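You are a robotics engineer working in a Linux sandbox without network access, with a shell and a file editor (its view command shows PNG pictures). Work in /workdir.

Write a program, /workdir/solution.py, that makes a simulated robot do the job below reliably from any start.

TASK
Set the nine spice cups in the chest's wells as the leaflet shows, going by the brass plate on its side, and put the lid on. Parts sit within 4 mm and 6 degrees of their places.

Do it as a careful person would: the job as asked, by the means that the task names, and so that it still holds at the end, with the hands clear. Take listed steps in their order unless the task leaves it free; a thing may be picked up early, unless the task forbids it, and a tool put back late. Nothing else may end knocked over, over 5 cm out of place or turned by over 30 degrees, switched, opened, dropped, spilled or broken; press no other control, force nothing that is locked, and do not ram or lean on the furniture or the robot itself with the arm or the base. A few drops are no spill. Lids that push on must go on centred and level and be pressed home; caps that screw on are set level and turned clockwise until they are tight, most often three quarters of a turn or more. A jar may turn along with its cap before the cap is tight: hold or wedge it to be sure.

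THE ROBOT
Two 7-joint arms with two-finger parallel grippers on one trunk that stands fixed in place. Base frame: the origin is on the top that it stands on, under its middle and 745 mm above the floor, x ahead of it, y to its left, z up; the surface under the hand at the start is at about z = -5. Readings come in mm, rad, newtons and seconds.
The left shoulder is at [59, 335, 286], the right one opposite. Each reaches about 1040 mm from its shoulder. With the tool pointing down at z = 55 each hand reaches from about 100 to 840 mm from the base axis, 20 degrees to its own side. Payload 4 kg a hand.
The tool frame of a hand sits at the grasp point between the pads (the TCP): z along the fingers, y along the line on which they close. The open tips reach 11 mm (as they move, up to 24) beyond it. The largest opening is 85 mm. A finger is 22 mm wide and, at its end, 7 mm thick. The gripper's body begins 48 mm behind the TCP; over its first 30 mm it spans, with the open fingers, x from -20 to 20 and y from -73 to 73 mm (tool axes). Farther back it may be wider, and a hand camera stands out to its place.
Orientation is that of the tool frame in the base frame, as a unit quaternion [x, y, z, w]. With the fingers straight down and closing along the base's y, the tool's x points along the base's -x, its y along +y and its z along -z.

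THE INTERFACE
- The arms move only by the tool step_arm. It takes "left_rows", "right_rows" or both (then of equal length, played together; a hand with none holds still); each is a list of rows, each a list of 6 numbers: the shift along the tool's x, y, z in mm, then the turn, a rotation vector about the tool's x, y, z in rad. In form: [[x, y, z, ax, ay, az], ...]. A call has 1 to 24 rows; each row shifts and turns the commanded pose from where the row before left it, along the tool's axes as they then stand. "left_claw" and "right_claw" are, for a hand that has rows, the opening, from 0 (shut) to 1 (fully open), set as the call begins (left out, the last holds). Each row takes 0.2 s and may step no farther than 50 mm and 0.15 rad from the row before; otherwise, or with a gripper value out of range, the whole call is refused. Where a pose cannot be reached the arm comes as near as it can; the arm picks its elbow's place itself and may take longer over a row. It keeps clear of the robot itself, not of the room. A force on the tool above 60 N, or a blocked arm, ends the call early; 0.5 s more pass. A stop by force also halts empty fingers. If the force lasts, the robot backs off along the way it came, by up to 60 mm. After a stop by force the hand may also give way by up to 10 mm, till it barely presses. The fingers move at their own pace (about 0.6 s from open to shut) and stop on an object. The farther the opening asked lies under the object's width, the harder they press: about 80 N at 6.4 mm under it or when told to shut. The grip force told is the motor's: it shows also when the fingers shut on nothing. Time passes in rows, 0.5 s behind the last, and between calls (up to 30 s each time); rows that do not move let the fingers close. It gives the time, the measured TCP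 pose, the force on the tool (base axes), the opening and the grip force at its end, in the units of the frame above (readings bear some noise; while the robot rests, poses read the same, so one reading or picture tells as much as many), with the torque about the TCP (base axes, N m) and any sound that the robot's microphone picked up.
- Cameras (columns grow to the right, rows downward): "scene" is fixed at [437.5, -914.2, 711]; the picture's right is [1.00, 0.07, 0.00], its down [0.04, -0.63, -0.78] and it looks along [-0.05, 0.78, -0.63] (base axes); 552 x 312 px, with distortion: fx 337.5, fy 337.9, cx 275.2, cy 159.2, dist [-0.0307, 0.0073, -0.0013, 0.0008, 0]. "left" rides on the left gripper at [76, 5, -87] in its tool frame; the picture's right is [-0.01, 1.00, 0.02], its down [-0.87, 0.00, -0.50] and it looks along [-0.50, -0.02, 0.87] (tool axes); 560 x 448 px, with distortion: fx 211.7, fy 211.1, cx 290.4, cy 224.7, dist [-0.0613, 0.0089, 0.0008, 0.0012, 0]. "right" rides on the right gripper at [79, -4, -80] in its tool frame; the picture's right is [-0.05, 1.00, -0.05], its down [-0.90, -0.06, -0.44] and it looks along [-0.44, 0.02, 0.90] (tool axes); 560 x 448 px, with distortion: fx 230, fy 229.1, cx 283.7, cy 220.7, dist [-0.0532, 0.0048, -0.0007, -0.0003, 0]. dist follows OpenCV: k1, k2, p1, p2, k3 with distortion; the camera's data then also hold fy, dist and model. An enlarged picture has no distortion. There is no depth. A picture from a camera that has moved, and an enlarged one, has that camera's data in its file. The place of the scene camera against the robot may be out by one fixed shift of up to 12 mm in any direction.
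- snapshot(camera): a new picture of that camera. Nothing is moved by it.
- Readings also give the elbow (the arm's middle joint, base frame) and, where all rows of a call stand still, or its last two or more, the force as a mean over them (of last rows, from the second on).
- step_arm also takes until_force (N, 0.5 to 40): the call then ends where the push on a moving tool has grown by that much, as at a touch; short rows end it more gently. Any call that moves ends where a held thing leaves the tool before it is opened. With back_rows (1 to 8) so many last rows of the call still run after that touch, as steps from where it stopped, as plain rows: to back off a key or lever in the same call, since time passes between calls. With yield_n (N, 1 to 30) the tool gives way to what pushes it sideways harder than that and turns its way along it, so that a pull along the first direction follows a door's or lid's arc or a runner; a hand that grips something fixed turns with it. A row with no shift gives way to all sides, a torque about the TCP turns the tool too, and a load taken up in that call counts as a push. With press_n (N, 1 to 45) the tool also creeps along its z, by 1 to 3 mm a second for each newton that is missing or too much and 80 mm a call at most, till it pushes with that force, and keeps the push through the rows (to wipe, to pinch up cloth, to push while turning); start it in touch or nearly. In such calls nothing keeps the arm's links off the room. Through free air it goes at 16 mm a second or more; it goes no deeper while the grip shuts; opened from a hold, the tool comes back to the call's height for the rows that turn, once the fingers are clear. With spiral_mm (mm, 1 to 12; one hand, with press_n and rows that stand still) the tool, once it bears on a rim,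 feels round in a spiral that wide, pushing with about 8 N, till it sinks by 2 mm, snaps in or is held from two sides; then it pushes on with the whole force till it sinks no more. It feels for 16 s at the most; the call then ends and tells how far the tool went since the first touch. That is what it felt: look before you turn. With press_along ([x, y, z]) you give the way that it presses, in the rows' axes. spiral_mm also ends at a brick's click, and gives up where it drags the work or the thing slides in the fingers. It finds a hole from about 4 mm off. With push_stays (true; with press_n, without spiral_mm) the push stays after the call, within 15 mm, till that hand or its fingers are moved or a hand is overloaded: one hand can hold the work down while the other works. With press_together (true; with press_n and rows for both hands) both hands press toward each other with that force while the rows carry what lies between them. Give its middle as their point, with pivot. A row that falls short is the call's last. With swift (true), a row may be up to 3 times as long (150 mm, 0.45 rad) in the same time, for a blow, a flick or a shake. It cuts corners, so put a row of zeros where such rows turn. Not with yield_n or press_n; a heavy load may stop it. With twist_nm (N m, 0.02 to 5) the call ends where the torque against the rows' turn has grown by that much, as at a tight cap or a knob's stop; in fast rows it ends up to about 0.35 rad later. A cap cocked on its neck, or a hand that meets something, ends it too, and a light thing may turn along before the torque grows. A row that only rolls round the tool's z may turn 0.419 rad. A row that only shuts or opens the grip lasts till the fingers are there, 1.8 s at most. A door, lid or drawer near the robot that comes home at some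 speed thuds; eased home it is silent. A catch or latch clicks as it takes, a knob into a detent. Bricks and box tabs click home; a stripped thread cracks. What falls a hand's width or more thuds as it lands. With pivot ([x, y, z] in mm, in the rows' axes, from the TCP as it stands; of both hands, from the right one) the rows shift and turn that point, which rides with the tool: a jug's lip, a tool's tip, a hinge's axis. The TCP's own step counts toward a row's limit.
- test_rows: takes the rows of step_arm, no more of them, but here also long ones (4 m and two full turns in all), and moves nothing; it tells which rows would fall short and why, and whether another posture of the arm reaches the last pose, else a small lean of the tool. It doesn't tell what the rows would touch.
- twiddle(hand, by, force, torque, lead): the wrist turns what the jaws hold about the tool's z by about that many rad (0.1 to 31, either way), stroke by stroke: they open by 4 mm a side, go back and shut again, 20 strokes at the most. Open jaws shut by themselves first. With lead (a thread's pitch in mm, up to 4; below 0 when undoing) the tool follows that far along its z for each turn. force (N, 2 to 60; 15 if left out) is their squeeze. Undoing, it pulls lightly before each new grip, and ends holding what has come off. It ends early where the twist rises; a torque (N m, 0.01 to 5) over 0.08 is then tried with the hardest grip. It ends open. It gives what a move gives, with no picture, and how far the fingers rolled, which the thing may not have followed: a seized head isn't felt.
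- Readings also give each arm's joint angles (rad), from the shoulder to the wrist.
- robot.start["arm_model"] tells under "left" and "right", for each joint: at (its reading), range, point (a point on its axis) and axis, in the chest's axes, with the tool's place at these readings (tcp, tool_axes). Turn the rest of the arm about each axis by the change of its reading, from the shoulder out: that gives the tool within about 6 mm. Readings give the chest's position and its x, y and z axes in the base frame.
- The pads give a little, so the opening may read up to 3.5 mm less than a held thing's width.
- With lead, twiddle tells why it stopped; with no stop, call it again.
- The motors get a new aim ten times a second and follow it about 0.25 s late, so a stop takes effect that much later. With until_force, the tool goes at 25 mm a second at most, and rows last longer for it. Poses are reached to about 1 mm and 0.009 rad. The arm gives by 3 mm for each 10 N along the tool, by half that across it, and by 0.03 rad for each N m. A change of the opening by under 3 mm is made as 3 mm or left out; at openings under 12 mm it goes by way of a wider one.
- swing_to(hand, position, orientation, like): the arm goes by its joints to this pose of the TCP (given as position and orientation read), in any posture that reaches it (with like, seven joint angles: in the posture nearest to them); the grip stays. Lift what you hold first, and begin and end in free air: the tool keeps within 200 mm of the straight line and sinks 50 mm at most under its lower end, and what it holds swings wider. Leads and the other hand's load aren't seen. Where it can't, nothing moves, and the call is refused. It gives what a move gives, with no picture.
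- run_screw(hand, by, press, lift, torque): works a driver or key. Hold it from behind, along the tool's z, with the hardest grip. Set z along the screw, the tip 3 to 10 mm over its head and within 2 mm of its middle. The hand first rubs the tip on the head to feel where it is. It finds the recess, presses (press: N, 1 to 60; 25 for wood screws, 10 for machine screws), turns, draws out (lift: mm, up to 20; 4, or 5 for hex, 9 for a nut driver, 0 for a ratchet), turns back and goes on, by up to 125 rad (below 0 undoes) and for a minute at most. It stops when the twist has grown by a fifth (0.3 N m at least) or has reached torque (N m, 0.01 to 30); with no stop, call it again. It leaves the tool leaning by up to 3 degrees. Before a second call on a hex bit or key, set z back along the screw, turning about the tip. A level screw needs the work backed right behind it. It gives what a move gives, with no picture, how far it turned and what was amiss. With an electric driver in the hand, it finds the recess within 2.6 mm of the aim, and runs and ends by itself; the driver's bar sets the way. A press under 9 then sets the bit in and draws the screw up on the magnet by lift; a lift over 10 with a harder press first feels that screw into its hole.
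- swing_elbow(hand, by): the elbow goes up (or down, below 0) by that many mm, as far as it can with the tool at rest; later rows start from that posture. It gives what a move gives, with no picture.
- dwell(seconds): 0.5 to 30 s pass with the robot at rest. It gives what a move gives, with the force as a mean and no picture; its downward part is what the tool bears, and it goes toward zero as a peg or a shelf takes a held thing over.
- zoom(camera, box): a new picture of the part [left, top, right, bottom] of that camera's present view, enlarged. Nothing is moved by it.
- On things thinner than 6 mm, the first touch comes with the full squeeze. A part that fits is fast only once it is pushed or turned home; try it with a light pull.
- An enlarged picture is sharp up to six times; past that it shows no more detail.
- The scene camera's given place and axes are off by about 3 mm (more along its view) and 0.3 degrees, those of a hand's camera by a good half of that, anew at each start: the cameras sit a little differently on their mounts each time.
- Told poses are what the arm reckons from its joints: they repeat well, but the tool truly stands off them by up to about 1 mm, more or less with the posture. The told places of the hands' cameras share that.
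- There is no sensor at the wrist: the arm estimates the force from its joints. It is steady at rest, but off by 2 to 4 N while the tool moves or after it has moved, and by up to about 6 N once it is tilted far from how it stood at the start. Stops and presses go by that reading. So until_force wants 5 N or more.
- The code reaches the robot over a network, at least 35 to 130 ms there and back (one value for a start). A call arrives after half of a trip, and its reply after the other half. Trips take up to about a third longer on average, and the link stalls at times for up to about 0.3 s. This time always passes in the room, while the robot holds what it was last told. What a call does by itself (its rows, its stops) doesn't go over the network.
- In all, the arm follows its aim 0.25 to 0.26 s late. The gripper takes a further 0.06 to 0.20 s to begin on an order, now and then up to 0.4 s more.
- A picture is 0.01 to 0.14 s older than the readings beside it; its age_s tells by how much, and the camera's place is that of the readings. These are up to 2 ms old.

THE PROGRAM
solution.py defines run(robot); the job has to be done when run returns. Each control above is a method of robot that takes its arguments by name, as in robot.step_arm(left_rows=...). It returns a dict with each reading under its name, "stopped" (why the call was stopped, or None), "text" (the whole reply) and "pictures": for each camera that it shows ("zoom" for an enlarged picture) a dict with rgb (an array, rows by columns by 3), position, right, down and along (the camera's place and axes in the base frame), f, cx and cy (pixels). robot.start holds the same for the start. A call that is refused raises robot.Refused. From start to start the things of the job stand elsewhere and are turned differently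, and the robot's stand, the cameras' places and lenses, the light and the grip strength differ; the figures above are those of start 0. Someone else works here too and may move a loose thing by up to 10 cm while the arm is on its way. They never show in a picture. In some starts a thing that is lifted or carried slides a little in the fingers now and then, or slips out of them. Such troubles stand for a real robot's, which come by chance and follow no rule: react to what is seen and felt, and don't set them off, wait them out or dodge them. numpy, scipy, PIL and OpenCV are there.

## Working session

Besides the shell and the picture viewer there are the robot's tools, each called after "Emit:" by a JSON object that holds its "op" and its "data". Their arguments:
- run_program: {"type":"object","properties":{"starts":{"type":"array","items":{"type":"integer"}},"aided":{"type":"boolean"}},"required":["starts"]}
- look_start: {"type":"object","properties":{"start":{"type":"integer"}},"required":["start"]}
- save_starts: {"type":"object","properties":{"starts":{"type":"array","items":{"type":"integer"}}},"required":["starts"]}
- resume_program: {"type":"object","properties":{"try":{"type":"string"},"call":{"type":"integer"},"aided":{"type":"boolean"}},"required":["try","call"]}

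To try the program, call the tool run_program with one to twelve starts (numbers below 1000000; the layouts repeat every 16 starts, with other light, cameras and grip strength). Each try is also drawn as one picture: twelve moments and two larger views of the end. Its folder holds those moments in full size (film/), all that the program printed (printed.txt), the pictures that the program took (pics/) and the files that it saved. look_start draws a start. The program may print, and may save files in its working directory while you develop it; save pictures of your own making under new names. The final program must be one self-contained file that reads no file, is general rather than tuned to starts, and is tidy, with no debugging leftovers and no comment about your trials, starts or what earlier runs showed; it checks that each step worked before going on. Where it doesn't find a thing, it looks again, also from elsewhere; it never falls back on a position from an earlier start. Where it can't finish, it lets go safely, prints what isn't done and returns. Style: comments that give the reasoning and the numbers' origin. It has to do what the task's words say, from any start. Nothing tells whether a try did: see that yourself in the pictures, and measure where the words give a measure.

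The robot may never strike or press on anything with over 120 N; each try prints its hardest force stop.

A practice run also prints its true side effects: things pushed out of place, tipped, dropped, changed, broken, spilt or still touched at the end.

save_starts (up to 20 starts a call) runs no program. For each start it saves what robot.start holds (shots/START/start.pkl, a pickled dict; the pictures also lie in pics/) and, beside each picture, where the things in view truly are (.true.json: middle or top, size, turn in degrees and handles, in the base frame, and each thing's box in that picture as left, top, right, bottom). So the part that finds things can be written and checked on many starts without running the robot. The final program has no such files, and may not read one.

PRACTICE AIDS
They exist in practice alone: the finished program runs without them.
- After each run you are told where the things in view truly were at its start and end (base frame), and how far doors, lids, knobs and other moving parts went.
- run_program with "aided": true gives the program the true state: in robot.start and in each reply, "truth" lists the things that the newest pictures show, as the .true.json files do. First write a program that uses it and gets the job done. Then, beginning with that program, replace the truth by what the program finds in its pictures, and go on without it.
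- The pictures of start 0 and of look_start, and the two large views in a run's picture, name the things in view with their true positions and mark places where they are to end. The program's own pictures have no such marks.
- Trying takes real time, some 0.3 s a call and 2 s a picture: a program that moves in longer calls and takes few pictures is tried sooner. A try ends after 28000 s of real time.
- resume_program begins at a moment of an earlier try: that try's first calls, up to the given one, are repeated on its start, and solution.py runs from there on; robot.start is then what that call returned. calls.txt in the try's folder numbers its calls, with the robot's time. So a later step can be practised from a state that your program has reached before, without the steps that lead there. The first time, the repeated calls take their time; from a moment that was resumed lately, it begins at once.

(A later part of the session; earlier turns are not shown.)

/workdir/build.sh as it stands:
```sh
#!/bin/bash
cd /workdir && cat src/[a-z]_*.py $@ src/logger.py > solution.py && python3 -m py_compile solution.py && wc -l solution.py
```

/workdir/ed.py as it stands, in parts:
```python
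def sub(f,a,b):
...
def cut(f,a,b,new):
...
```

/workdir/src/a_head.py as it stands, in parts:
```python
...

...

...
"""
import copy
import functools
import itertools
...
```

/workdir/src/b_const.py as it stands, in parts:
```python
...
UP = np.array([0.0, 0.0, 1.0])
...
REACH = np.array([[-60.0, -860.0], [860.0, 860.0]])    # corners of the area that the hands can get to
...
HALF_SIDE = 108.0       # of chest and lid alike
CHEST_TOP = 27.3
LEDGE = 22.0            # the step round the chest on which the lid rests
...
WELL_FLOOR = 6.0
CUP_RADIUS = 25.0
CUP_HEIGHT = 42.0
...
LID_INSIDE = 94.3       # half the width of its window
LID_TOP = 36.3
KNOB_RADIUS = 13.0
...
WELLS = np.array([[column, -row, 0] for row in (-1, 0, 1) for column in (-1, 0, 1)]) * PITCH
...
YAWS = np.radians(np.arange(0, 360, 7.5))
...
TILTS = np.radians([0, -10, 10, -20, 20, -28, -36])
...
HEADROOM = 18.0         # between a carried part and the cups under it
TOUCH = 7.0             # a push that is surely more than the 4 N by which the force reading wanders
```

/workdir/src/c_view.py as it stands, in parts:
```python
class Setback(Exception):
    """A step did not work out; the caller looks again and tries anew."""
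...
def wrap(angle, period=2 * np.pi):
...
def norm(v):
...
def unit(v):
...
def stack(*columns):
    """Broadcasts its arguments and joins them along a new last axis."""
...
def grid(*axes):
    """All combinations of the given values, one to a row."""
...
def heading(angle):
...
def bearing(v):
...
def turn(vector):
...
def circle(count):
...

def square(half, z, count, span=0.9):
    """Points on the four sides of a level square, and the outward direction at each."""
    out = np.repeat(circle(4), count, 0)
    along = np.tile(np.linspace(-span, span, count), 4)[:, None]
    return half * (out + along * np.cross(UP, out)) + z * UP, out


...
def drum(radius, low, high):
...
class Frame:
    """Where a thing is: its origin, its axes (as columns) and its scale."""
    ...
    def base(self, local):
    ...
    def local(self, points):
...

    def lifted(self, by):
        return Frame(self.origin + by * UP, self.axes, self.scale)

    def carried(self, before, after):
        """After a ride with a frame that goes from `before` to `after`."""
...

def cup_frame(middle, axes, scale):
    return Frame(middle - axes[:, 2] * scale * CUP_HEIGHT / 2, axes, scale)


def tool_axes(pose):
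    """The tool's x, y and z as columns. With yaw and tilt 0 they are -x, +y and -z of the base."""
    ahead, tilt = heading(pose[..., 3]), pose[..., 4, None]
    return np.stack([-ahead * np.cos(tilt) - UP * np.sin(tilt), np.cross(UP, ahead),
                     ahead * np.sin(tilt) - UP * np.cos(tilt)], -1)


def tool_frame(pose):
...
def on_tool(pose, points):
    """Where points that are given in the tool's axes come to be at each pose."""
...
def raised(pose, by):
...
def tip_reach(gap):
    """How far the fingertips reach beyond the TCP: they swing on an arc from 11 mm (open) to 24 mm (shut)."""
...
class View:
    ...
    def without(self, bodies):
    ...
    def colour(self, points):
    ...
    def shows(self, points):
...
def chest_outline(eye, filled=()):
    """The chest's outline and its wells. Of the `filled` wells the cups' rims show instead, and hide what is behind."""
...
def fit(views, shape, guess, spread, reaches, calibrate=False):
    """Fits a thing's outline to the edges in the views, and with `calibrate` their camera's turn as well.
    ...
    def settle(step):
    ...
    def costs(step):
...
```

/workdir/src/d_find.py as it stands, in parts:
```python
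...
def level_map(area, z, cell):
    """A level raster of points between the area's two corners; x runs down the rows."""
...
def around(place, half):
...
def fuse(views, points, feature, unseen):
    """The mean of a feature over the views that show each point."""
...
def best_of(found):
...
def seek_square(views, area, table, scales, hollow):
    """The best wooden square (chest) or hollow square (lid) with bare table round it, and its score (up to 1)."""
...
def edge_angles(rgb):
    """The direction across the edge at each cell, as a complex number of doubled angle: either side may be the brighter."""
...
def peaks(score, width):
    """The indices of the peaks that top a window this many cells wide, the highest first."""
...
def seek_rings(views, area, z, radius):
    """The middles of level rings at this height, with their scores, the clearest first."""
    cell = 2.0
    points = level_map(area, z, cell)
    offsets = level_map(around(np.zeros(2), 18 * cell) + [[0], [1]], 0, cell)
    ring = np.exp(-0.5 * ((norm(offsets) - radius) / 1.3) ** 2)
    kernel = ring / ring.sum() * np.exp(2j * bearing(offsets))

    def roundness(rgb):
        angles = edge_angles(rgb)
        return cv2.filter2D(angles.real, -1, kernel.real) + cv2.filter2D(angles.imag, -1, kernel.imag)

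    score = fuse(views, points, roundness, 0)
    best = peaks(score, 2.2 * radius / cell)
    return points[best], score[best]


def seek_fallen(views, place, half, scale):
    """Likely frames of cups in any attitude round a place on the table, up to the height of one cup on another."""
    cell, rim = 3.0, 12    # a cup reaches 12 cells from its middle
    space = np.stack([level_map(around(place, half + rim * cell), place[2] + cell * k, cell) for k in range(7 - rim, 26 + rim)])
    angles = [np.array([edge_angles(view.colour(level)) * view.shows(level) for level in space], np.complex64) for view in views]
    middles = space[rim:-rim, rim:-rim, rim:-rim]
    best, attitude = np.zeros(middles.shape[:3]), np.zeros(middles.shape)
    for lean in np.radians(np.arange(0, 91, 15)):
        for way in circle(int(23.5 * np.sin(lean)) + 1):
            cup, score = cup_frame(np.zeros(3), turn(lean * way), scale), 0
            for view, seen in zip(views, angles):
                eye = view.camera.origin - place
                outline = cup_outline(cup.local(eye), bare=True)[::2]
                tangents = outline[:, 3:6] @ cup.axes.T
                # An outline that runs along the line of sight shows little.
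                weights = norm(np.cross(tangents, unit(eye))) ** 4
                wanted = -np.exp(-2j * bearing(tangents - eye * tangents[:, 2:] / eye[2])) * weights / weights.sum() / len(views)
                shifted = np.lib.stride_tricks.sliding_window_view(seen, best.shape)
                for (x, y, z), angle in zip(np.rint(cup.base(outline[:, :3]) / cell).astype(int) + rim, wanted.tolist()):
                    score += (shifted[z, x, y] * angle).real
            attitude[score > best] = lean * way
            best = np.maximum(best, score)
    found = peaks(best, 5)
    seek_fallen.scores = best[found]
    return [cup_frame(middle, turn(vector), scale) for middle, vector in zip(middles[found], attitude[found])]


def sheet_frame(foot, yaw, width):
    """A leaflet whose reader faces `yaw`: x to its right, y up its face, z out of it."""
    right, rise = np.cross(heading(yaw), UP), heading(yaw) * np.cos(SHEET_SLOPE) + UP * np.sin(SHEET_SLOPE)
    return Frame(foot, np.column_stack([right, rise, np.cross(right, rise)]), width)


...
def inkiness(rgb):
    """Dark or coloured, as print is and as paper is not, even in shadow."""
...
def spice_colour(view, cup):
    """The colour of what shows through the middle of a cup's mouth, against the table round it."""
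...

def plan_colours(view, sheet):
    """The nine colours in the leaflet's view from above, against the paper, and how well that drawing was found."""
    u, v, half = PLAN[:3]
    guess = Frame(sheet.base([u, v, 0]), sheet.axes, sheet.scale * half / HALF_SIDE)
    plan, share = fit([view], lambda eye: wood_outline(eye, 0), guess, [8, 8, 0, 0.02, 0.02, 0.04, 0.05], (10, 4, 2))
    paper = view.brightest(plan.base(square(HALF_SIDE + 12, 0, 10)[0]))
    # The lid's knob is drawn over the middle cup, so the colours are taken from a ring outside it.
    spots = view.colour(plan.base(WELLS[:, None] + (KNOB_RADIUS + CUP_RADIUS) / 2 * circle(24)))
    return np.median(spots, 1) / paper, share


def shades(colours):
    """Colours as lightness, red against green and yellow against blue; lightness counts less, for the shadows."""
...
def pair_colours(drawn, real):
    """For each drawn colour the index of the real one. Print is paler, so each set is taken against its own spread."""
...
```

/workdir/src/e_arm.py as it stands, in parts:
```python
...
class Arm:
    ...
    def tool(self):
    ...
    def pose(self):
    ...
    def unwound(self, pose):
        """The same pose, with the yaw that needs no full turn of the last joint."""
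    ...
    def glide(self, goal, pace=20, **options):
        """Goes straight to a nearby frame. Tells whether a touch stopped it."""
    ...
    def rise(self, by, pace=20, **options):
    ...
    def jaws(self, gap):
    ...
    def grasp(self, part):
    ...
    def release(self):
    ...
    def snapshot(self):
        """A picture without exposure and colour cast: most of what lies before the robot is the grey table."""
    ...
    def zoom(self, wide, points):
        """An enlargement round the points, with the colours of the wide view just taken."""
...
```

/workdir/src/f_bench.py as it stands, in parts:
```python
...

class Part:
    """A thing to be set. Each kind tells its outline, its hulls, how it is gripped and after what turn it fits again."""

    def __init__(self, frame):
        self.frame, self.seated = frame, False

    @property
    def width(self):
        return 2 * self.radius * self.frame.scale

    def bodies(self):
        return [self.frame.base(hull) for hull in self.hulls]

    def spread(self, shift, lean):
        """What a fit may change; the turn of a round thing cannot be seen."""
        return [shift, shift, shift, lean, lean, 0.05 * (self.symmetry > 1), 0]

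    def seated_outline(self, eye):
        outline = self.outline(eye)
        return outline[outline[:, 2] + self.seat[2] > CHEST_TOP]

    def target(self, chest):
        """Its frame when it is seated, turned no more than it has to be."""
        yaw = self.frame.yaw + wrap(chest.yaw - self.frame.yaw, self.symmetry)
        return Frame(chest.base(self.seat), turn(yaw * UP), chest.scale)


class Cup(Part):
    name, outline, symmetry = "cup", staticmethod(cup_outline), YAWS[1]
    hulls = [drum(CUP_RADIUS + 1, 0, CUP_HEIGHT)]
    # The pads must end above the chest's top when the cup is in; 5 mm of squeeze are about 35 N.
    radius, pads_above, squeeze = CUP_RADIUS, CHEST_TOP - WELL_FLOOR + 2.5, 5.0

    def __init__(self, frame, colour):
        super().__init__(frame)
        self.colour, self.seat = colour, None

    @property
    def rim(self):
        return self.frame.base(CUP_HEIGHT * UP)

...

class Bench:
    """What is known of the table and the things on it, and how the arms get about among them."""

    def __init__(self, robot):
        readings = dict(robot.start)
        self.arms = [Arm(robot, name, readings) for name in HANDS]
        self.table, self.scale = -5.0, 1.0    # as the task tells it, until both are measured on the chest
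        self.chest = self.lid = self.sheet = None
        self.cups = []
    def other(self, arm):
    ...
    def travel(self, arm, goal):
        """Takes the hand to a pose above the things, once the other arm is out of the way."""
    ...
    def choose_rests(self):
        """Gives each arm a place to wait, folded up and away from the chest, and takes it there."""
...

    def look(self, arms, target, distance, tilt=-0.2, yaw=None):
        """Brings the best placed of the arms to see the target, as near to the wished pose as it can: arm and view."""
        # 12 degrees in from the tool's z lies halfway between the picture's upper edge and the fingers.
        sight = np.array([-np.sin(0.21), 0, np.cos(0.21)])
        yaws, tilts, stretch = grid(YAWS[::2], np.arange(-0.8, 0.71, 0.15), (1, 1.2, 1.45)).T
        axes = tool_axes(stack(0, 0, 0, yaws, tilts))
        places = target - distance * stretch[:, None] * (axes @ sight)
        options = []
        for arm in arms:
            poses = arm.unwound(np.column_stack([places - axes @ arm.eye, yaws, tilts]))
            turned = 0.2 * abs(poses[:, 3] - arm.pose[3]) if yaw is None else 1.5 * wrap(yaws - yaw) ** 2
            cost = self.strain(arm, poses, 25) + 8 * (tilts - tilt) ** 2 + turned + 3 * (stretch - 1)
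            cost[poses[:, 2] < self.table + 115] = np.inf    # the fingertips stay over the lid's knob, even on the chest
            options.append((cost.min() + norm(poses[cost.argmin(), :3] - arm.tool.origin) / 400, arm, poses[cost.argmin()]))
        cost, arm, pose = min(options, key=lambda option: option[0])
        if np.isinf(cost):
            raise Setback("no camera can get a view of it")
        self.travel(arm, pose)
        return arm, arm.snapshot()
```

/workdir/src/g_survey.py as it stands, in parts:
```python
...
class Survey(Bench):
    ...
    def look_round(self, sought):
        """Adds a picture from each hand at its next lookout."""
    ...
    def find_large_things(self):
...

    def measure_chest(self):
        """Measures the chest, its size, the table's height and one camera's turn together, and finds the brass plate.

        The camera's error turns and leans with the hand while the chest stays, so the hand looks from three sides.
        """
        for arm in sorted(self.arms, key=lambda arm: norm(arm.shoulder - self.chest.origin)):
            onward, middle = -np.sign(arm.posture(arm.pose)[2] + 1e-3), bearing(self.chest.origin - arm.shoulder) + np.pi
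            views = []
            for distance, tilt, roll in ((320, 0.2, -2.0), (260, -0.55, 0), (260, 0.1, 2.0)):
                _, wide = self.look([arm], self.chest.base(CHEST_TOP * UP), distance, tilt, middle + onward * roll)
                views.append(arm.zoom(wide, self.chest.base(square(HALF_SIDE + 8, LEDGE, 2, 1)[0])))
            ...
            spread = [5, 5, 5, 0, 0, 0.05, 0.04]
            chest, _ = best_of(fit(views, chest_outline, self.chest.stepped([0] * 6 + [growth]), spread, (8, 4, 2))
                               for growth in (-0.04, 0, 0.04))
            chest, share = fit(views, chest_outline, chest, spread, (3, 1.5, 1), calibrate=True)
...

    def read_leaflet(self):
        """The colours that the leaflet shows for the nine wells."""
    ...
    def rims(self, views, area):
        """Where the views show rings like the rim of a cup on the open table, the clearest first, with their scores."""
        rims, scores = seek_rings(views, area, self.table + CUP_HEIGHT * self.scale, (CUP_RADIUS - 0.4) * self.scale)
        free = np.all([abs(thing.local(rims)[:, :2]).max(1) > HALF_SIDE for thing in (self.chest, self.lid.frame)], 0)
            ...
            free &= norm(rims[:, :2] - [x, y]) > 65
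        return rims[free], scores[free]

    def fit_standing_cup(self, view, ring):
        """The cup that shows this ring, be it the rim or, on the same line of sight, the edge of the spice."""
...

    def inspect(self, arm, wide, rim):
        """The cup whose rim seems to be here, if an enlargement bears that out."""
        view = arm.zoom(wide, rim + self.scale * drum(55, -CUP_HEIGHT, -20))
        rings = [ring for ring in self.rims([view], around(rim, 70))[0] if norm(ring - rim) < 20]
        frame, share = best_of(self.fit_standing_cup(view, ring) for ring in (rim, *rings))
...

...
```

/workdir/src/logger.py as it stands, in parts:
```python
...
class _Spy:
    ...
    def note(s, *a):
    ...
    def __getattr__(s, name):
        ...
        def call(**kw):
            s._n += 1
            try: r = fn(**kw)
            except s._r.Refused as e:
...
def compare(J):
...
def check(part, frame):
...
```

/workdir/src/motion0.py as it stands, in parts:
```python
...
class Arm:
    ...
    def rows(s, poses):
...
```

```bash
cd /workdir && cp -r src src_bak2 && cat > tmp/t.py <<'EOF'
from ed import *
cut('c_view.py','def cup_frame','def tool_axes','')
sub('c_view.py','''    def lifted(self, by):''','''    def rocked(self, pivot, vector):
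        """After a turn in its own axes about one of its own points."""
        axes = self.axes @ turn(vector)
        return Frame(self.base(pivot) - self.scale * axes @ pivot, axes, self.scale)

    def lifted(self, by):''')
sub('c_view.py','''def square(half''','''def leans(most, step):
    """Turns that lean a thing every way, about `step` degrees apart."""
    return [turn(lean * way) for lean in np.radians(np.arange(0, most + 1, step))
            for way in circle(int(359 * np.sin(lean) / step) + 1)]


def square(half''')
sub('d_find.py','''with their scores, the clearest first''','''the clearest first''')
sub('d_find.py','''    score = fuse(views, points, roundness, 0)
    best = peaks(score, 2.2 * radius / cell)
    return points[best], score[best]
''','''    return points[peaks(fuse(views, points, roundness, 0), 2.2 * radius / cell)]
''')
cut('d_find.py','def seek_fallen','def sheet_frame','''def seek_fallen(views, part, place, half):
    """Likely frames of a part in any of its attitudes round a place, from the table up to the top of the cups."""
    upright, cell = Frame(-part.frame.scale * part.middle, np.eye(3), part.frame.scale), part.cell
    rim = int(part.extent / cell) + 1
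    space = np.stack([level_map(around(place, half + rim * cell), place[2] + z, cell)
                      for z in np.arange(19 - rim * cell, 77 + rim * cell, cell)])
    middles = space[rim:-rim, rim:-rim, rim:-rim]
    best, attitude = np.zeros(middles.shape[:3]), np.zeros(middles.shape[:3], int)
    angles = [np.array([edge_angles(view.colour(level)) * view.shows(level) for level in space], np.complex64) for view in views]
    frames = [Frame(axes @ upright.origin, axes, upright.scale) for axes in part.attitudes]
    for index, frame in enumerate(frames):
        score = 0
        for view, seen in zip(views, angles):
            eye = view.camera.origin - place
            outline = part.silhouette(frame.local(eye))
            outline = outline[::len(outline) // 45 + 1]
            tangents = outline[:, 3:6] @ frame.axes.T
            weights = norm(np.cross(tangents, unit(eye))) ** 4    # an edge along the line of sight shows little
            wanted = -np.exp(-2j * bearing(tangents - eye * tangents[:, 2:] / eye[2])) * weights / weights.sum() / len(views)
            shifted = np.lib.stride_tricks.sliding_window_view(seen, best.shape)
            for (x, y, z), angle in zip(np.rint(frame.base(outline[:, :3]) / cell).astype(int) + rim, wanted.tolist()):
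                score += (shifted[z, x, y] * angle).real
        attitude[score > best] = index
        best = np.maximum(best, score)
    found = peaks(best, 5)
    return [Frame(middle + frames[k].origin, frames[k].axes, upright.scale) for middle, k in zip(middles[found], attitude[found])]


def fit_fallen(views, part, guesses):
    """The best fit from these guesses. The best few are rocked and fitted anew, as a fit easily stops at a wrong lean."""
    found = []
    for _ in range(3):
        found += [fit(views, part.silhouette, guess, part.spread(4, 0.2), (2 * part.cell, 3, 1.5)) for guess in guesses]
        found.sort(key=lambda entry: -entry[1])
        guesses = [frame.rocked(part.middle, rock) for frame, _ in found[:4] for rock in part.rocks]
    return found[0] if found else (part.frame, 0)


''')
sub('d_find.py','''def plan_colours''','''def mouth_up(views, cup):
    """How much more the upper end of a cup's frame looks like the mouth than the lower; the base is plain steel."""
    looks = []
    for end, height in ((1, CUP_HEIGHT), (-1, 0)):
        disc = cup.base(np.concatenate([r * circle(20) for r in (6, 12, 16, 20)]) + height * UP)
        facing = [max(end * unit(cup.local(view.camera.origin) - height * UP)[2], 0) ** 2 for view in views]
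        looks.append(np.dot(facing, [np.percentile(inkiness(view.colour(disc)), 85) - 0.7 for view in views]))
    return looks[0] - looks[1]


def plan_colours''')

cut('f_bench.py','class Part:','class Bench','''class Part:
    """A thing to be set. Each kind tells its outline, its hulls, how it is gripped and how it may lie after a fall."""

    def __init__(self, frame):
        self.frame, self.seated = frame, False
        self.tried = []    # the hand's yaws in earlier attempts

    @property
    def width(self):
        return 2 * self.radius * self.frame.scale

    @property
    def centre(self):
        return self.frame.base(self.middle)

    @property
    def extent(self):
        return norm(self.hulls[0] - self.middle).max() * self.frame.scale

    def bodies(self):
        return [self.frame.base(hull) for hull in self.hulls]

    def spread(self, shift, lean):
        """What a fit may change; the turn of a round thing cannot be seen."""
        return [shift, shift, shift, lean, lean, 0.05 * (self.symmetry > 1), 0]

    def seated_outline(self, eye):
        outline = self.outline(eye)
        return outline[outline[:, 2] + self.seat[2] > CHEST_TOP]

    def levelled(self):
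        """Its frame if it is turned upright about the place where it is gripped."""
        grip = self.frame.base(self.pads_above * UP)
        return Frame.upright(grip, grip[2] - self.pads_above * self.frame.scale, self.frame.yaw, self.frame.scale)

    def target(self, chest):
        """Its frame when it is seated, turned no more than it has to be."""
        yaw = self.frame.yaw + wrap(chest.yaw - self.frame.yaw, self.symmetry)
        return Frame(chest.base(self.seat), turn(yaw * UP), chest.scale)

    def take_seat(self, frame, chest):
        """Counts it as seated if, at this frame, no point of it is farther from its place than the task allows."""
        self.frame = frame
        self.seated = max(norm(frame.base(hull) - self.target(chest).base(hull)).max() for hull in self.hulls) < 4
        return self.seated


class Cup(Part):
    outline, silhouette = staticmethod(cup_outline), staticmethod(functools.partial(cup_outline, bare=True))
    hulls, middle, symmetry = [drum(CUP_RADIUS + 1, 0, CUP_HEIGHT)], CUP_HEIGHT / 2 * UP, YAWS[1] / 15
    # The pads must end above the chest's top when the cup is in; 5 mm of squeeze are about 20 to 35 N.
    radius, pads_above, squeeze = CUP_RADIUS, CHEST_TOP - WELL_FLOOR + 2.5, 5.0
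    attitudes, rocks, cell = leans(90, 15), [*0.35 * circle(4), [np.pi, 0, 0]], 3.0

    def __init__(self, frame, colour):
        super().__init__(frame)
        self.colour, self.spot = colour, frame.origin
        self.name = self.seat = None

    @property
    def rim(self):
        return self.frame.base(CUP_HEIGHT * UP)


class Lid(Part):
    name, seat = "the lid", LEDGE * UP
    outline = silhouette = staticmethod(lid_outline)
    hulls = [grid((LID_INSIDE - 2, HALF_SIDE + 2), np.linspace(-1, 1, 5) * (HALF_SIDE + 2), (0, LID_TOP)) @ turn(yaw * UP)
             for yaw in np.arange(4) * np.pi / 2]
    middle, symmetry = LID_TOP / 2 * UP, np.pi / 2
    # The brass knob takes the full grip, which the lid's weight needs.
    radius, pads_above, squeeze = KNOB_RADIUS, LID_TOP + 2, 8.0
    attitudes = [lean @ turn(np.radians(yaw) * UP) for lean in leans(21, 7) for yaw in range(0, 90, 5)]
    rocks, cell = 0.07 * circle(4), 5.0


''')
sub('f_bench.py','tilt=-0.2, yaw=None):','tilt=-0.2, yaw=None, unlike=()):')
sub('f_bench.py','''        """Brings the best placed of the arms to see the target, as near to the wished pose as it can: arm and view."""
''','''        """Brings the best placed of the arms to see the target; gives that arm and its view.

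        The pose is as near to the wished one as can be, but not from the same side as the views in `unlike`.
        """
''')
sub('f_bench.py','''        options = []
        for arm in arms:
            poses = arm.unwound(np.column''','''        alike = sum(12 * np.exp(-(norm(unit(places - target) - unit(view.camera.origin - target)) / 0.5) ** 2) for view in unlike)
        options = []
        for arm in arms:
            poses = arm.unwound(np.column''')
sub('f_bench.py','+ turned + 3 * (stretch - 1)','+ turned + 3 * (stretch - 1) + alike')

sub('g_survey.py','''the clearest first, with their scores."""
        rims, scores = seek''','''the clearest first."""
        rims = seek''')
sub('g_survey.py','return rims[free], scores[free]','return rims[free]')
sub('g_survey.py','around(rim, 70))[0] if','around(rim, 70)) if')
sub('g_survey.py','''    def measure_chest(self):''','''    def chest_shape(self, eye):
        return chest_outline(eye, [k for k, cup in enumerate(self.cups) if cup.seated])

    def fit_chest(self, views):
        """The chest as these views show it, and whether it is still there."""
        chest, share = fit(views, self.chest_shape, self.chest, [4, 4, 0, 0, 0, 0.03, 0], (6, 3, 1.5))
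        note('chest', chest, chest.origin - self.chest.origin, share); check('chest', chest)
        return chest, share > 0.55

    def measure_chest(self):''')
sub('g_survey.py','fit(views, chest_outline,','fit(views, self.chest_shape,')
cut('g_survey.py','    def inspect(self',None,'''    def inspect(self, rims):
        """Goes to see these rings enlarged, and yields a Cup for each that proves to be one."""
        while rims:
            # The wall hides the spice unless the cup is seen steeply; one view serves those within 30 degrees.
            first = max(rims, key=lambda rim: rim[1])
            group = [rim for rim in rims if norm(rim - first) < 230]
            arm, wide = self.look(self.arms, (np.min(group, 0) + np.max(group, 0)) / 2, 330)
            steep = [rim is first or (wide.shows(rim + 50 * circle(8)).all()
                                      and unit(wide.camera.origin - rim)[2] > np.cos(np.radians(30))) for rim in rims]
            for rim in itertools.compress(rims, steep):
                view = arm.zoom(wide, rim + self.scale * drum(55, -CUP_HEIGHT, -20))
                rings = [ring for ring in self.rims([view], around(rim, 70)) if norm(ring - rim) < 20]
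                frame, share = best_of(self.fit_standing_cup(view, ring) for ring in (rim, *rings))
                note('inspect', rim, frame.origin, mouth_up([view], frame), share)
                if share > 0.5:
                    yield Cup(frame, spice_colour(view, frame))
            rims = [rim for rim, done in zip(rims, steep) if not done]

    def find_cups(self):
        tried = np.zeros((0, 3))
        while True:
            rims = [rim for rim in self.rims(self.overviews, REACH) if (norm(tried - rim) < 6).sum() < 2
                    and all(norm(cup.rim - rim) > 1.5 * CUP_RADIUS for cup in self.cups)]
            rims = rims[:len(WELLS) - len(self.cups) + bool(len(tried))]
            tried = np.vstack([tried, *rims])
            for cup in self.inspect(rims):
                if all(norm(cup.rim - known.rim) > 1.5 * CUP_RADIUS for known in self.cups):
                    self.cups.append(cup)
                if len(self.cups) == len(WELLS):
                    return
            self.look_round(f"{len(WELLS) - len(self.cups)} of the cups")

    def survey(self):
        self.find_large_things()
        self.choose_rests()
        self.measure_chest()
        plan = self.read_leaflet()
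        self.find_cups()
        self.cups = [self.cups[index] for index in pair_colours(plan, [cup.colour for cup in self.cups])]
        for index, cup in enumerate(self.cups):
            cup.name, cup.seat = f"cup {index + 1}", WELLS[index] + WELL_FLOOR * UP
        self.plan = plan; compare(self)

    def find_standing_cup(self, cup, place):
        """Tells whether the cup stands near this place. Other cups that turn up at new places are noted, too."""
        _, wide = self.look(self.arms, place, 330)
        rims = [rim for rim in self.rims([wide], around(place, 170))
                if all(norm(other.rim - rim) > 12 for other in self.cups if other is not cup)]
        loose, found = [each for each in self.cups if not each.seated], False
        for seen in self.inspect(rims[:2]):
            # The same spice reads alike to within 0.2 from view to view.
            difference = norm(shades([each.colour for each in loose]) - shades(seen.colour))
            note('colour', difference)
            if difference.min() < 0.25:
                loose[difference.argmin()].frame = seen.frame
                found |= loose[difference.argmin()] is cup
        return found

    def find_flat_lid(self, place):
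        """Tells whether the lid lies flat on the table near this place."""
        arm, wide = self.look(self.arms, place, 330)
        lid, _ = seek_square([wide], around(place, 260), self.table, [self.scale], True)
        view = arm.zoom(wide, lid.base(square(HALF_SIDE + 15, LID_TOP, 2, 1)[0]))
        frame, share = fit([view], lid_outline, lid, [6, 6, 1.5, 0, 0, 0.06, 0], (10, 4, 2))
        note('lid', frame, share); check(self.lid, frame)
        if share > 0.8:
            self.lid.frame = frame
        return share > 0.8

    def find_fallen(self, part, place):
        """Tells whether the part is near this place in any attitude, on the table or on other things."""
        arms, views = self.arms, []
        for _ in range(3):
            arm, wide = self.look(arms, place + part.middle, 300 + part.extent / 3, unlike=views)
            arms, views = [arm], [*views, arm.zoom(wide, place + part.middle + (110 + part.extent) * circle(8))]
        others = np.array([cup.centre for cup in self.cups if cup is not part])
        guesses = [frame for frame in seek_fallen(views, part, place, 120)
                   if norm(others - frame.base(part.middle)).min() > 1.5 * CUP_RADIUS or part is self.lid]
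        frame, share = fit_fallen(views, part, guesses[:24])
        note('found', frame, mouth_up(views, frame), share); check(part, frame)
        if share < 0.75:
            return False
        if part is not self.lid and mouth_up(views, frame) < 0:
            frame = frame.rocked(part.middle, [np.pi, 0, 0])
        part.frame = frame
        return True

    def find_again(self, part):
        """Looks for the part where it was last, and then farther and farther off."""
        last = part.centre
        places = stack(*(last[:2] + np.r_[[[0, 0]], 190 * circle(6)[:, :2], 370 * circle(12)[:, :2]]).T, self.table)
        for place in [places[0], *sorted(places, key=lambda place: norm(place - last) + norm(place - self.chest.origin) / 10)]:
            with contextlib.suppress(Setback):    # not every place can be got at
                in_order = self.find_flat_lid(place) if part is self.lid else self.find_standing_cup(part, place)
                if in_order or self.find_fallen(part, place):
                    return
        raise Setback(f"{part.name} could not be found again")
''')
sub('a_head.py','import copy','import contextlib\nimport copy')
EOF
python3 - < tmp/t.py; cat > src/h_job.py <<'EOF'


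# ---------------------------------------------------------------------------------- setting the parts

class Job(Survey):
    @property
    def lift(self):
        """The height over the table at which parts are carried."""
        return (WELL_FLOOR + CUP_HEIGHT) * self.scale + HEADROOM

    def walls(self, part):
        """Points round all that may be in the way of the fingers when they are at this part."""
        cups = [cup.frame.base(drum(CUP_RADIUS, 0, CUP_HEIGHT)) for cup in self.cups if cup is not part]
        return np.concatenate([*cups, self.chest.base(square(HALF_SIDE, CHEST_TOP, 30, 1)[0]),
                               *(self.lid.frame.base(square(half, LID_TOP, 30, 1)[0]) for half in [HALF_SIDE] * (part is not self.lid))])

    def grip_cost(self, arm, part, poses, spare):
        """The cost of going straight down to each of the poses, with the jaws `spare` mm wider than the part."""
        gap, walls = part.width + spare, self.walls(part)
        tips = on_tool(poses, np.array([[side, 0, tip_reach(gap)] for side in (11, -11)]))
        off = walls - tips.mean(-2, keepdims=True)
        ahead = heading(poses[..., 3, None])
        # A finger is 22 mm wide and 8 mm thick; a leaning one overhangs its tip.
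        outside = stack(abs((off * ahead).sum(-1)) - 11 - 12 * abs(poses[..., 4:]),
                        abs((off * np.cross(UP, ahead)).sum(-1)) - gap / 2 - 8)
        room = norm(np.maximum(outside, 0)) + np.minimum(outside.max(-1), 0)
        room = np.where(walls[:, 2] > tips[..., 2].min(-1, keepdims=True) - 1, room, 30).min(-1)
        strain = np.maximum(self.strain(arm, poses), self.strain(arm, raised(poses, self.lift)))
        repeated = sum(abs(wrap(poses[..., 3] - yaw)) < 0.4 for yaw in part.tried)
        return np.where(room > 1, strain + 20 / np.clip(room, 1, 30) + 4 * abs(poses[..., 4]) + repeated, np.inf)

    def grips(self, arm, part, frame, spare):
        """The poses, by tilt and yaw, that hold the part upright at this frame, and their costs."""
        poses = stack(0, 0, 0, frame.yaw + YAWS, TILTS[:, None])
        # The part's axis passes the pads 7 mm from their ends; their lower corner stays at the height allowed.
        drop = 7 * np.cos(poses[..., 4:]) + 11 * abs(np.sin(poses[..., 4:]))
        poses = self.holding(arm, part, frame.base(part.pads_above * UP) + drop * UP, poses[..., 3], poses[..., 4])
        return poses, self.grip_cost(arm, part, poses, spare)

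    @staticmethod
    def holding(arm, part, point, yaw, tilt):
        """The poses that have this point of the part between the pads, 7 mm from their ends."""
        poses = stack(*np.moveaxis(point, -1, 0), yaw, tilt)
        poses[..., :3] -= (tip_reach(part.width) - 7) * tool_axes(poses)[..., 2]
        return arm.unwound(poses)

    def plan_move(self, arm, part, spare):
        """The cost for this arm to take the part and set it, and its poses for both."""
        picks, pick_cost = self.grips(arm, part, part.levelled(), spare)
        places, place_cost = self.grips(arm, part, part.target(self.chest), 8)
        turning = abs(picks[:, :, None, 3] - arm.pose[3]) + abs(picks[:, :, None, 3] - places[:, None, :, 3])
        cost = pick_cost[:, :, None] + place_cost[:, None] + 0.3 * turning
        cost[:, abs(wrap(YAWS[:, None] - YAWS, part.symmetry)) > 0.01] = np.inf
        tilt, first, second = np.unravel_index(cost.argmin(), cost.shape)
        return cost.min(), picks[tilt, first], places[tilt, second]

    def plan_righting(self, arm, cup, spare):
        """The same for standing a fallen cup on a free spot. The jaws close across its axis, and the hand tilts it up.

        The hand tilts by about a quarter turn in all, so a cup that is upside down is first laid on its side.
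        """
        axis = cup.frame.axes[:, 2]
        yaws, tilts = grid(bearing(axis) + YAWS[::2], np.radians(np.arange(-55, 31, 5))).T
        picks = self.holding(arm, cup, cup.centre + 10 * axis * axis[2], yaws, tilts)
        pick_cost = self.grip_cost(arm, cup, picks, spare) + np.where(abs(heading(yaws + np.pi / 2) @ axis) < 0.1, 0, np.inf)
        lean = np.arctan2(heading(yaws) @ axis, axis[2])
        walls = self.walls(cup)[:, :2]
        spots = np.array([other.spot + 30 * UP for other in self.cups])
        spots = spots[np.argsort(-norm(spots[:, None, :2] - walls).min(1))[:3], None]
        options = [(np.inf, None, None)]
        # Set down with up to 20 degrees of lean left, a cup settles by itself; it would topple at 45.
        for k, left in itertools.product(np.argsort(pick_cost)[:min(40, np.isfinite(pick_cost).sum())], (0, 0.35)):
            tilt = tilts[k] + np.sign(lean[k]) * max(abs(lean[k]) - np.pi / 2 * (abs(lean[k]) > 2) - left, 0)
            places = self.holding(arm, cup, spots, YAWS[::2], tilt).reshape(-1, 5)
            cost = pick_cost[k] + self.grip_cost(arm, cup, places, 8) + 0.3 * abs(places[:, 3] - picks[k, 3]) + 15 * left
            options.append((cost.min(), picks[k], places[cost.argmin()]))
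        return min(options, key=lambda option: option[0])

    def choose(self, planner, part):
        """The cheapest plan: arm, spare opening of the jaws, and poses. The jaws open less only where room is short."""
        for spare in (16, 6):
            plans = [planner(arm, part, spare) for arm in self.arms]
            arm, (cost, pick, place) = min(zip(self.arms, plans), key=lambda pair: pair[1][0])
            note('plan', [p[0] for p in plans], arm.name, pick, place)
            if np.isfinite(cost):
                part.tried += [pick[3], place[3]]
                return arm, spare, pick, place
        raise Setback("neither hand can take it and set it")

    @staticmethod
    def close_up(arm, *bodies):
        wide = arm.snapshot()
        return wide, arm.zoom(wide, np.concatenate(bodies)[:, None] + 10 * circle(4))

    def fetch(self, arm, part, spare, pick, planned):
        """Takes the part, after a last look from just above it. The pose `pick` suits it at the frame `planned`."""
        self.travel(arm, raised(pick, self.lift))
        arm.jaws(part.width + spare)
        _, view = self.close_up(arm, *part.bodies())
        frame, share = fit([view], part.outline, part.frame, part.spread(4, 0), (6, 3, 1.5))
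        note('hover', frame, frame.origin - part.frame.origin, share); check(part, frame)
        if share < 0.58 or norm(frame.origin - part.frame.origin) > 8:
            raise Setback("it is no longer where it was")
        # The two arms disagree on heights by a few mm; what counts now is where this one sees the table.
        if frame.lean < 0.01 and abs(frame.origin[2] - self.table) < 4 and norm(frame.origin - self.chest.origin) > HALF_SIDE:
            self.chest = self.chest.lifted(frame.origin[2] - self.chest.origin[2])
        part.frame, grip = frame, tool_frame(pick).carried(planned, frame)
        arm.glide(grip.lifted(36))
        arm.settle(grip, until_force=TOUCH)
        arm.grasp(part)
        arm.glide(Frame(grip.origin + self.lift * UP, tool_axes(pick)))

    def stand_up(self, cup):
        arm, spare, pick, place = self.choose(self.plan_righting, cup)
        self.fetch(arm, cup, spare, pick, cup.frame)
        arm.rise(10)    # a cup on its edge reaches lower
        self.travel(arm, raised(place, self.lift + 10))
        self.clear_hands()

    def measure(self, arm, part):
        """Measures the held part and the chest in the same pictures. Gives the tool's frame that seats the part."""
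        views = self.close_up(arm, *part.bodies(), *map(part.target(self.chest).base, part.hulls))
        frame, share = best_of(fit(views[1:], part.outline, part.frame.lifted(slide), part.spread(3, 0.04), (5, 2.5, 1.2))
                               for slide in (0, -7, -14, 7))
        note('part', frame, frame.origin - part.frame.origin, share); check(part, frame)
        if share < 0.6:
            raise Setback("it could not be made out between the fingers")
        part.frame = frame
        chest, there = self.fit_chest([view.without(part.bodies()) for view in views])
        if not there:
            raise Setback("the chest is no longer where it stood")
        self.chest = chest
        return arm.tool.carried(frame, part.target(chest))

    def insert(self, arm, part):
        """Lowers the held part into its seat, measuring from above the cups and again from just over the chest."""
        depth = (CHEST_TOP - part.seat[2]) * self.scale
        home = self.measure(arm, part)
        arm.glide(home.lifted(arm.tool.origin[2] - home.origin[2]))
        arm.settle(home.lifted(depth + 8), until_force=TOUCH)
        for _ in range(4):
            home = self.measure(arm, part)
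            arm.settle(home.lifted(depth + 4))
            arm.glide(home.lifted(-2), 3, until_force=TOUCH)
            note('depth', arm.tool.origin - home.origin)
            # Past the middle of the way in it can no longer be caught on an edge.
            if arm.tool.origin[2] < home.origin[2] + 0.4 * depth:
                return
            arm.rise(home.origin[2] + depth + 8 - arm.tool.origin[2])
        raise Setback("it would not go in")

    def let_go(self, arm, part, height):
        """Opens the jaws and makes sure, before the hand leaves, that the part stays behind in its seat."""
        arm.release()
        for _ in range(3):
            # A cup that has slid down the pads can catch on one by its rim; sinking to the height of the grip frees it.
            slide = arm.tool.origin[2] - part.target(self.chest).origin[2] - height
            if slide > 2:
                arm.rise(-slide, until_force=TOUCH)
            arm.rise(10)
            wide, view = self.close_up(arm, *part.bodies())
            chest, _ = self.fit_chest([wide.without(part.bodies())])
            spread = part.spread(2, 0.02 * (part is self.lid))
            frame, share = fit([view], part.seated_outline, part.target(chest), spread, (4, 2, 1.2))
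            note('seated', frame, frame.origin - part.target(chest).origin, share); check(part, frame)
            if share > 0.5 and part.take_seat(frame, chest):
                self.chest = chest
                arm.rise(self.lift - 15)
                return
        raise Setback("it does not sit right")

    def move_part(self, part):
        arm, spare, pick, place = self.choose(self.plan_move, part)
        self.fetch(arm, part, spare, pick, part.levelled())
        height = arm.tool.origin[2] - part.frame.origin[2]
        try:
            self.travel(arm, raised(place, self.lift - part.seat[2] * self.scale))
            self.insert(arm, part)
        except Setback:
            if arm.held:    # the part goes back to where it was, and the chest gets a fresh look
                arm.rise(self.table + self.lift - part.frame.origin[2])
                self.travel(arm, raised(pick, self.lift))
                self.clear_hands()
                self.measure_chest()
            raise
        self.let_go(arm, part, height)

    def clear_hands(self):
        """Sets down gently what a hand still holds, and lifts the hands above the things."""
        for arm in self.arms:
            if arm.held:
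                with contextlib.suppress(Setback):
                    arm.rise(self.table - 5 - np.concatenate(arm.held.bodies())[:, 2].min(), 4, until_force=TOUCH)
                    arm.release()
            if arm.tool.origin[2] < self.table + 120:
                arm.rise(self.table + 130 - arm.tool.origin[2])

    def set_part(self, part):
        for attempt in range(8):
            if attempt or part is self.lid:    # so far the lid is known only roughly
                self.find_again(part)
            try:
                if part is not self.lid and part.frame.lean > 0.25:
                    self.stand_up(part)
                else:
                    self.move_part(part)
            except Setback as setback:
                print(f"Trouble with {part.name}: {setback}.")
                note('SETBACK', str(setback))
                self.clear_hands()
            if part.seated:
                return
        raise Setback(f"{part.name} could not be set")

    def work(self):
        self.survey()
        for part in (*self.cups, self.lid):
            self.set_part(part)
        for arm in self.arms:
            self.travel(arm, arm.rest)


def run(robot):
    job = Job(robot)
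    globals()['_job'] = job
    try:
        job.work()
    except Setback as setback:
        print(f"Stopped: {setback}.")
        with contextlib.suppress(Setback):
            job.clear_hands()
    if job.lid and job.lid.seated:
        print("The nine cups are in their wells and the lid is on.")
    else:
        print(f"Not done: {len(WELLS) - sum(cup.seated for cup in job.cups)} of the cups are not in their wells, and the lid is not on.")
EOF
cat > src/inject.py <<'EOF'

_INJECT=dict(p=0.5,lid=2)
def _inject(s,fn,kw):
    """drop what is carried, somewhere along a carry"""
    J=globals().get('_job'); h='left' if 'left_rows' in kw else 'right'; arm=J and J.arms[h=='right']; rows=np.array(kw[h+'_rows'])
    if not hasattr(_inject,'rng'): _inject.rng=np.random.default_rng(int(abs(s.start['left_position'][0])*10)); _inject.n={}
    part=arm and arm.held
    if not part or len(kw)>1 or abs(rows[:,:2]).sum()<90 or len(rows)<6: return fn(**kw)
    n=_inject.n[id(part)]=_inject.n.get(id(part),0)+1; rng=_inject.rng
    if (n>_INJECT['lid']) if part is J.lid else (n>1 or rng.random()>_INJECT['p']): return fn(**kw)
    k=int(rng.integers(1,len(rows)-1))
    r=fn(**{h+'_rows':rows[:k].tolist()})
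    if r['stopped']: return r
    r=fn(**{h+'_rows':rows[k:k+3].tolist(),h+'_claw':(part.width+8)/85})
    r['text']+='\nINJECTED left the tool'; r['stopped']='injected'
    return r
EOF
cat > tmp/t.py <<'EOF'
from ed import *
sub('logger.py',"try: r = fn(**kw)","try: r = _inject(s,fn,kw) if name=='step_arm' and '_inject' in globals() else fn(**kw)")
EOF
python3 - < tmp/t.py; sed -i 's/p=0.5/p=0.8/' src/inject.py; ./build.sh src/inject.py
```

```text
1565 solution.py
```

Emit:
{"op": "run_program", "data": {"starts": [22,24], "aided": true}}

```text
start 22: the program ran to its end; ended at 525 s after 439 calls; force stops 0; side effects: none; picture: runs/013_start22/film.png
truly, at the start (base frame, mm): wooden spice chest middle [424.0, -52.0, 4.0], turned -173.0 degrees; yellow turmeric cup middle [353.0, 162.0, 12.0], turned 69.0 degrees; red chilli powder cup middle [418.0, 232.0, 12.0], turned 81.0 degrees; black mustard seed cup middle [248.0, 176.0, 12.0], turned -69.0 degrees; brown cumin cup middle [338.0, 232.0, 12.0], turned -30.0 degrees; green cardamom cup middle [342.0, 367.0, 12.0], turned -61.0 degrees; orange masoor dal cup middle [245.0, 298.0, 12.0], turned -12.0 degrees; pink rock salt cup middle [228.0, -41.0, 12.0], turned -76.0 degrees; purple dried kokum cup middle [510.0, 260.0, 12.0], turned -175.0 degrees; spice chest lid middle [391.0, -363.0, 20.0], turned 76.0 degrees; leaflet middle [678.0, -34.0, 123.0], turned -77.0 degrees
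truly, at the end (base frame, mm): wooden spice chest middle [425.0, -52.0, 4.0], turned -173.0 degrees; yellow turmeric cup middle [426.0, -53.0, 18.0], turned 85.0 degrees; red chilli powder cup middle [434.0, -118.0, 18.0], turned 83.0 degrees; black mustard seed cup middle [489.0, -43.0, 18.0], turned -114.0 degrees; brown cumin cup middle [417.0, 11.0, 18.0], turned -27.0 degrees; white urad dal cup middle [497.0, -109.0, 18.0], turned -36.0 degrees; green cardamom cup middle [360.0, -61.0, 18.0], turned -41.0 degrees; orange masoor dal cup middle [369.0, -125.0, 18.0], turned -16.0 degrees; pink rock salt cup middle [482.0, 21.0, 18.0], turned -46.0 degrees; purple dried kokum cup middle [353.0, 4.0, 18.0], turned -125.0 degrees; spice chest lid middle [426.0, -53.0, 42.0], turned 97.0 degrees
survey t=62.6 chest [-0.  -0.5 -0.6] yaw -0.5 cups [2.7 1.4 1.2 2.3 0.6 0.6 2.6 0.6 1.3]
Trouble with cup 1: it slipped out of the fingers.
Trouble with cup 2: it slipped out of the fingers.
Trouble with cup 3: it slipped out of the fingers.
Trouble with cup 6: it slipped out of the fingers.
Trouble with cup 8: it slipped out of the fingers.
Trouble with cup 9: it slipped out of the fingers.
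Trouble with the lid: it slipped out of the fingers.
The nine cups are in their wells and the lid is on.

start 24: the program ran to its end; ended at 353 s after 218 calls; force stops 0; side effects: none; picture: runs/013_start24/film.png
truly, at the start (base frame, mm): wooden spice chest middle [297.0, -256.0, 7.0], turned -2.0 degrees; yellow turmeric cup middle [341.0, 3.0, 14.0], turned -74.0 degrees; red chilli powder cup middle [280.0, -70.0, 14.0], turned -113.0 degrees; black mustard seed cup middle [149.0, -42.0, 14.0], turned -155.0 degrees; brown cumin cup middle [69.0, 156.0, 14.0], turned -70.0 degrees; white urad dal cup middle [568.0, 34.0, 14.0], turned 50.0 degrees; green cardamom cup middle [236.0, 41.0, 14.0], turned -157.0 degrees; orange masoor dal cup middle [449.0, 10.0, 14.0], turned 168.0 degrees; pink rock salt cup middle [357.0, 95.0, 14.0], turned 11.0 degrees; purple dried kokum cup middle [424.0, -63.0, 14.0], turned -104.0 degrees; spice chest lid middle [282.0, -569.0, 22.0], turned -100.0 degrees; leaflet middle [605.0, -252.0, 128.0], turned -95.0 degrees
truly, at the end (base frame, mm): wooden spice chest middle [297.0, -256.0, 7.0], turned -2.0 degrees; yellow turmeric cup middle [341.0, 3.0, 14.0], turned -74.0 degrees; red chilli powder cup middle [279.0, -65.0, 14.0], turned -111.0 degrees; black mustard seed cup middle [149.0, -42.0, 14.0], turned -155.0 degrees; brown cumin cup middle [69.0, 156.0, 14.0], turned -70.0 degrees; white urad dal cup middle [577.0, 29.0, 18.0], turned 60.0 degrees; green cardamom cup middle [236.0, 41.0, 14.0], turned -157.0 degrees; orange masoor dal cup middle [449.0, 10.0, 14.0], turned 168.0 degrees; pink rock salt cup middle [357.0, 95.0, 14.0], turned 11.0 degrees; purple dried kokum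 cup middle [424.0, -63.0, 14.0], turned -104.0 degrees; spice chest lid middle [282.0, -569.0, 22.0], turned -100.0 degrees; leaflet middle [605.0, -252.0, 128.0], turned -95.0 degrees
survey t=98.4 chest [ 0.1  1.5 -1. ] yaw -0.3 cups [0.4 0.8 0.9 1.3 1.5 1.  1.3 0.9 1.2]
Trouble with cup 1: it slipped out of the fingers.
Trouble with cup 1: it is no longer where it was.
Trouble with cup 1: it is no longer where it was.
Trouble with cup 1: neither hand can take it and set it.
Trouble with cup 1: neither hand can take it and set it.
Trouble with cup 1: neither hand can take it and set it.
Trouble with cup 1: neither hand can take it and set it.
Stopped: cup 1 could not be set.
Not done: 9 of the cups are not in their wells, and the lid is not on.
```

```bash
cd /workdir && cat > ev.sh <<'EOF'
#!/bin/bash
# recovery story of a run
python3 - "$@" <<'PY'
import sys,re
for d in sys.argv[1:]:
    print('==',d); on=False; n=0; show=False
    for l in open('/workdir/runs/'+d+'/log.txt'):
        l=l.rstrip(); m=re.match(r'(\d+) ',l)
        if m: n=m[1]
        if 'INJECTED' in l or 'left the tool' in l or 'SETBACK' in l: on=True
        if l.startswith('# part'): on=False
        if not on: continue
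        if m and not('claw' in l and 'g=' in l and 0 or 'stopped' in l): continue
        if l.startswith('#    err') and not show: continue
        show=l.startswith(('# found','# lid'))
        if l.startswith('# colour'): l='colour %.2f'%min(eval(l[9:]))
        l=re.sub(r'(\d\.\d\d)\d',r'\1',l); l=re.sub(r'(\d\d)\.\d+',r'\1',l); l=re.sub(r' q=\[.*?\]','',l).replace(', ',',').replace('# ','').strip()
        print(n,l[:135])
PY
EOF
chmod +x ev.sh; ./ev.sh 013_start24; python3 events.py runs/013_start22; grep -c swing_to runs/013_start2[24]/log.txt
```

```text
== 013_start24
63 > red [279,-65,14] yaw -111 tilt 0
63 > white [334,-127,23] yaw 76 tilt 41
63 SETBACK it slipped out of the fingers
69 inspect [334,-136,33] [333,-117,-7.64] -0.12 0.51
69 colour 0.10
70 inspect [330,-12,33] [341,4.17,-8.08] 0.67 0.94
70 colour 0.02
70 plan [4.09,7.53] left [333,-117,35,1.70,0.0] [236,-188,42,1.70,0.0]
74 hover [[333,-121,-1.1] yaw 0.0 lean 0.0] [0.21,-3.67,6.50] 0.43
74 SETBACK it is no longer where it was
80 inspect [269,16,33] [272,17,-7.91] -0.13 0.2
81 inspect [191,-55,33] [191,-55,-8.15] 0.04 0.26
92 found [[334,-113,33] yaw -179 lean 128] 0.14 0.61
92 err white [-0.7,-2.9,-2.2] yaw  tilt 41
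98 inspect [333,-123,33] [335,-119,-7.43] -0.14 0.50
98 colour 0.08
99 inspect [191,-57,33] [188,-56,-8.01] 0.05 0.35
99 plan [5.95,7.47] left [335,-119,35,4.45,0.0] [236,-188,42,4.19,0.0]
105 hover [[334,-122,-8.9] yaw 0.0 lean 0.0] [-1.43,-2.59,-1.43] 0.46
105 SETBACK it is no longer where it was
112 inspect [331,-125,33] [332,-130,-8.16] 0.13 0.41
113 inspect [189,-57,33] [190,-58,-8.19] 0.02 0.38
124 found [[332,-141,8.0] yaw 3.9 lean 40] -0.07 0.94
124 err white [-0.7,-0.3,0.9] yaw  tilt 41
124 plan [14,14] right [333,-127,40,4.65,-0.43] [563,37,33,5.76,0.42]
130 hover [[334,-112,41] yaw -176 lean 139] [0.38,1.75,1.51] 0.66
134 > white [334,-128,89] yaw 76 tilt 41
135 > white [334,-128,99] yaw 76 tilt 41
136 > white [577,30,97] yaw 58 tilt 90
137 137 step_arm {right_rows: 22,until_force: 7.0} t=232 p=[563,37,29] F=[-0.7,-0.8,1.3] g=49/19 !! stopped in row 22 (right hand): the for
137 > white [577,30,18] yaw 59 tilt 90
145 inspect [466,-52,33] [462,-54,-7.76] 0.05 0.18
146 inspect [600,27,33] [600,27,-7.44] -0.04 0.36
157 found [[595,20,16] yaw -209 lean 89] -0.01 0.86
157 err white [0.5,1.4,-1.3] yaw  tilt 90
157 plan [inf,inf] left None None
157 plan [inf,inf] left None None
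157 SETBACK neither hand can take it and set it
164 inspect [465,-49,33] [461,-51,-8.30] 0.06 0.22
165 inspect [603,26,33] [605,28,-7.35] -0.07 0.32
177 found [[595,20,17] yaw -209 lean 90] -0.01 0.92
177 err white [0.6,1.5,-0.7] yaw  tilt 90
177 plan [inf,inf] left None None
177 plan [inf,inf] left None None
177 SETBACK neither hand can take it and set it
184 inspect [467,-49,33] [467,-49,-7.93] 0.04 0.18
185 inspect [603,26,33] [603,26,-7.79] -0.05 0.37
197 found [[595,20,17] yaw -29 lean 89] -0.01 0.90
197 err white [0.5,1.4,-0.9] yaw  tilt 90
197 plan [inf,inf] left None None
197 plan [inf,inf] left None None
197 SETBACK neither hand can take it and set it
204 inspect [467,-57,33] [464,-59,-7.78] 0.07 0.15
205 inspect [603,24,33] [603,25,-8.00] -0.00 0.32
217 found [[595,20,16] yaw -29 lean 89] -0.01 0.91
217 err white [0.8,1.6,-1.0] yaw  tilt 90
217 plan [inf,inf] left None None
217 plan [inf,inf] left None None
217 SETBACK neither hand can take it and set it
== runs/013_start22
runs/013_start22/log.txt:2
runs/013_start24/log.txt:4Traceback (most recent call last):
  File "/workdir/events.py", line 30, in <module>
    if np.abs(c-T[k]['centre']).max()>4 or abs(t['tilt']-T[k]['tilt'])>3: print(' ',i,'t',st['clock'],'fell' if k in rel else 'moved',k,T[k]['centre'],'->',t['centre'],'yaw',T[k]['yaw'],t['yaw'],'tilt',t['tilt'])
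                ~^^^
KeyError: 'white'
```

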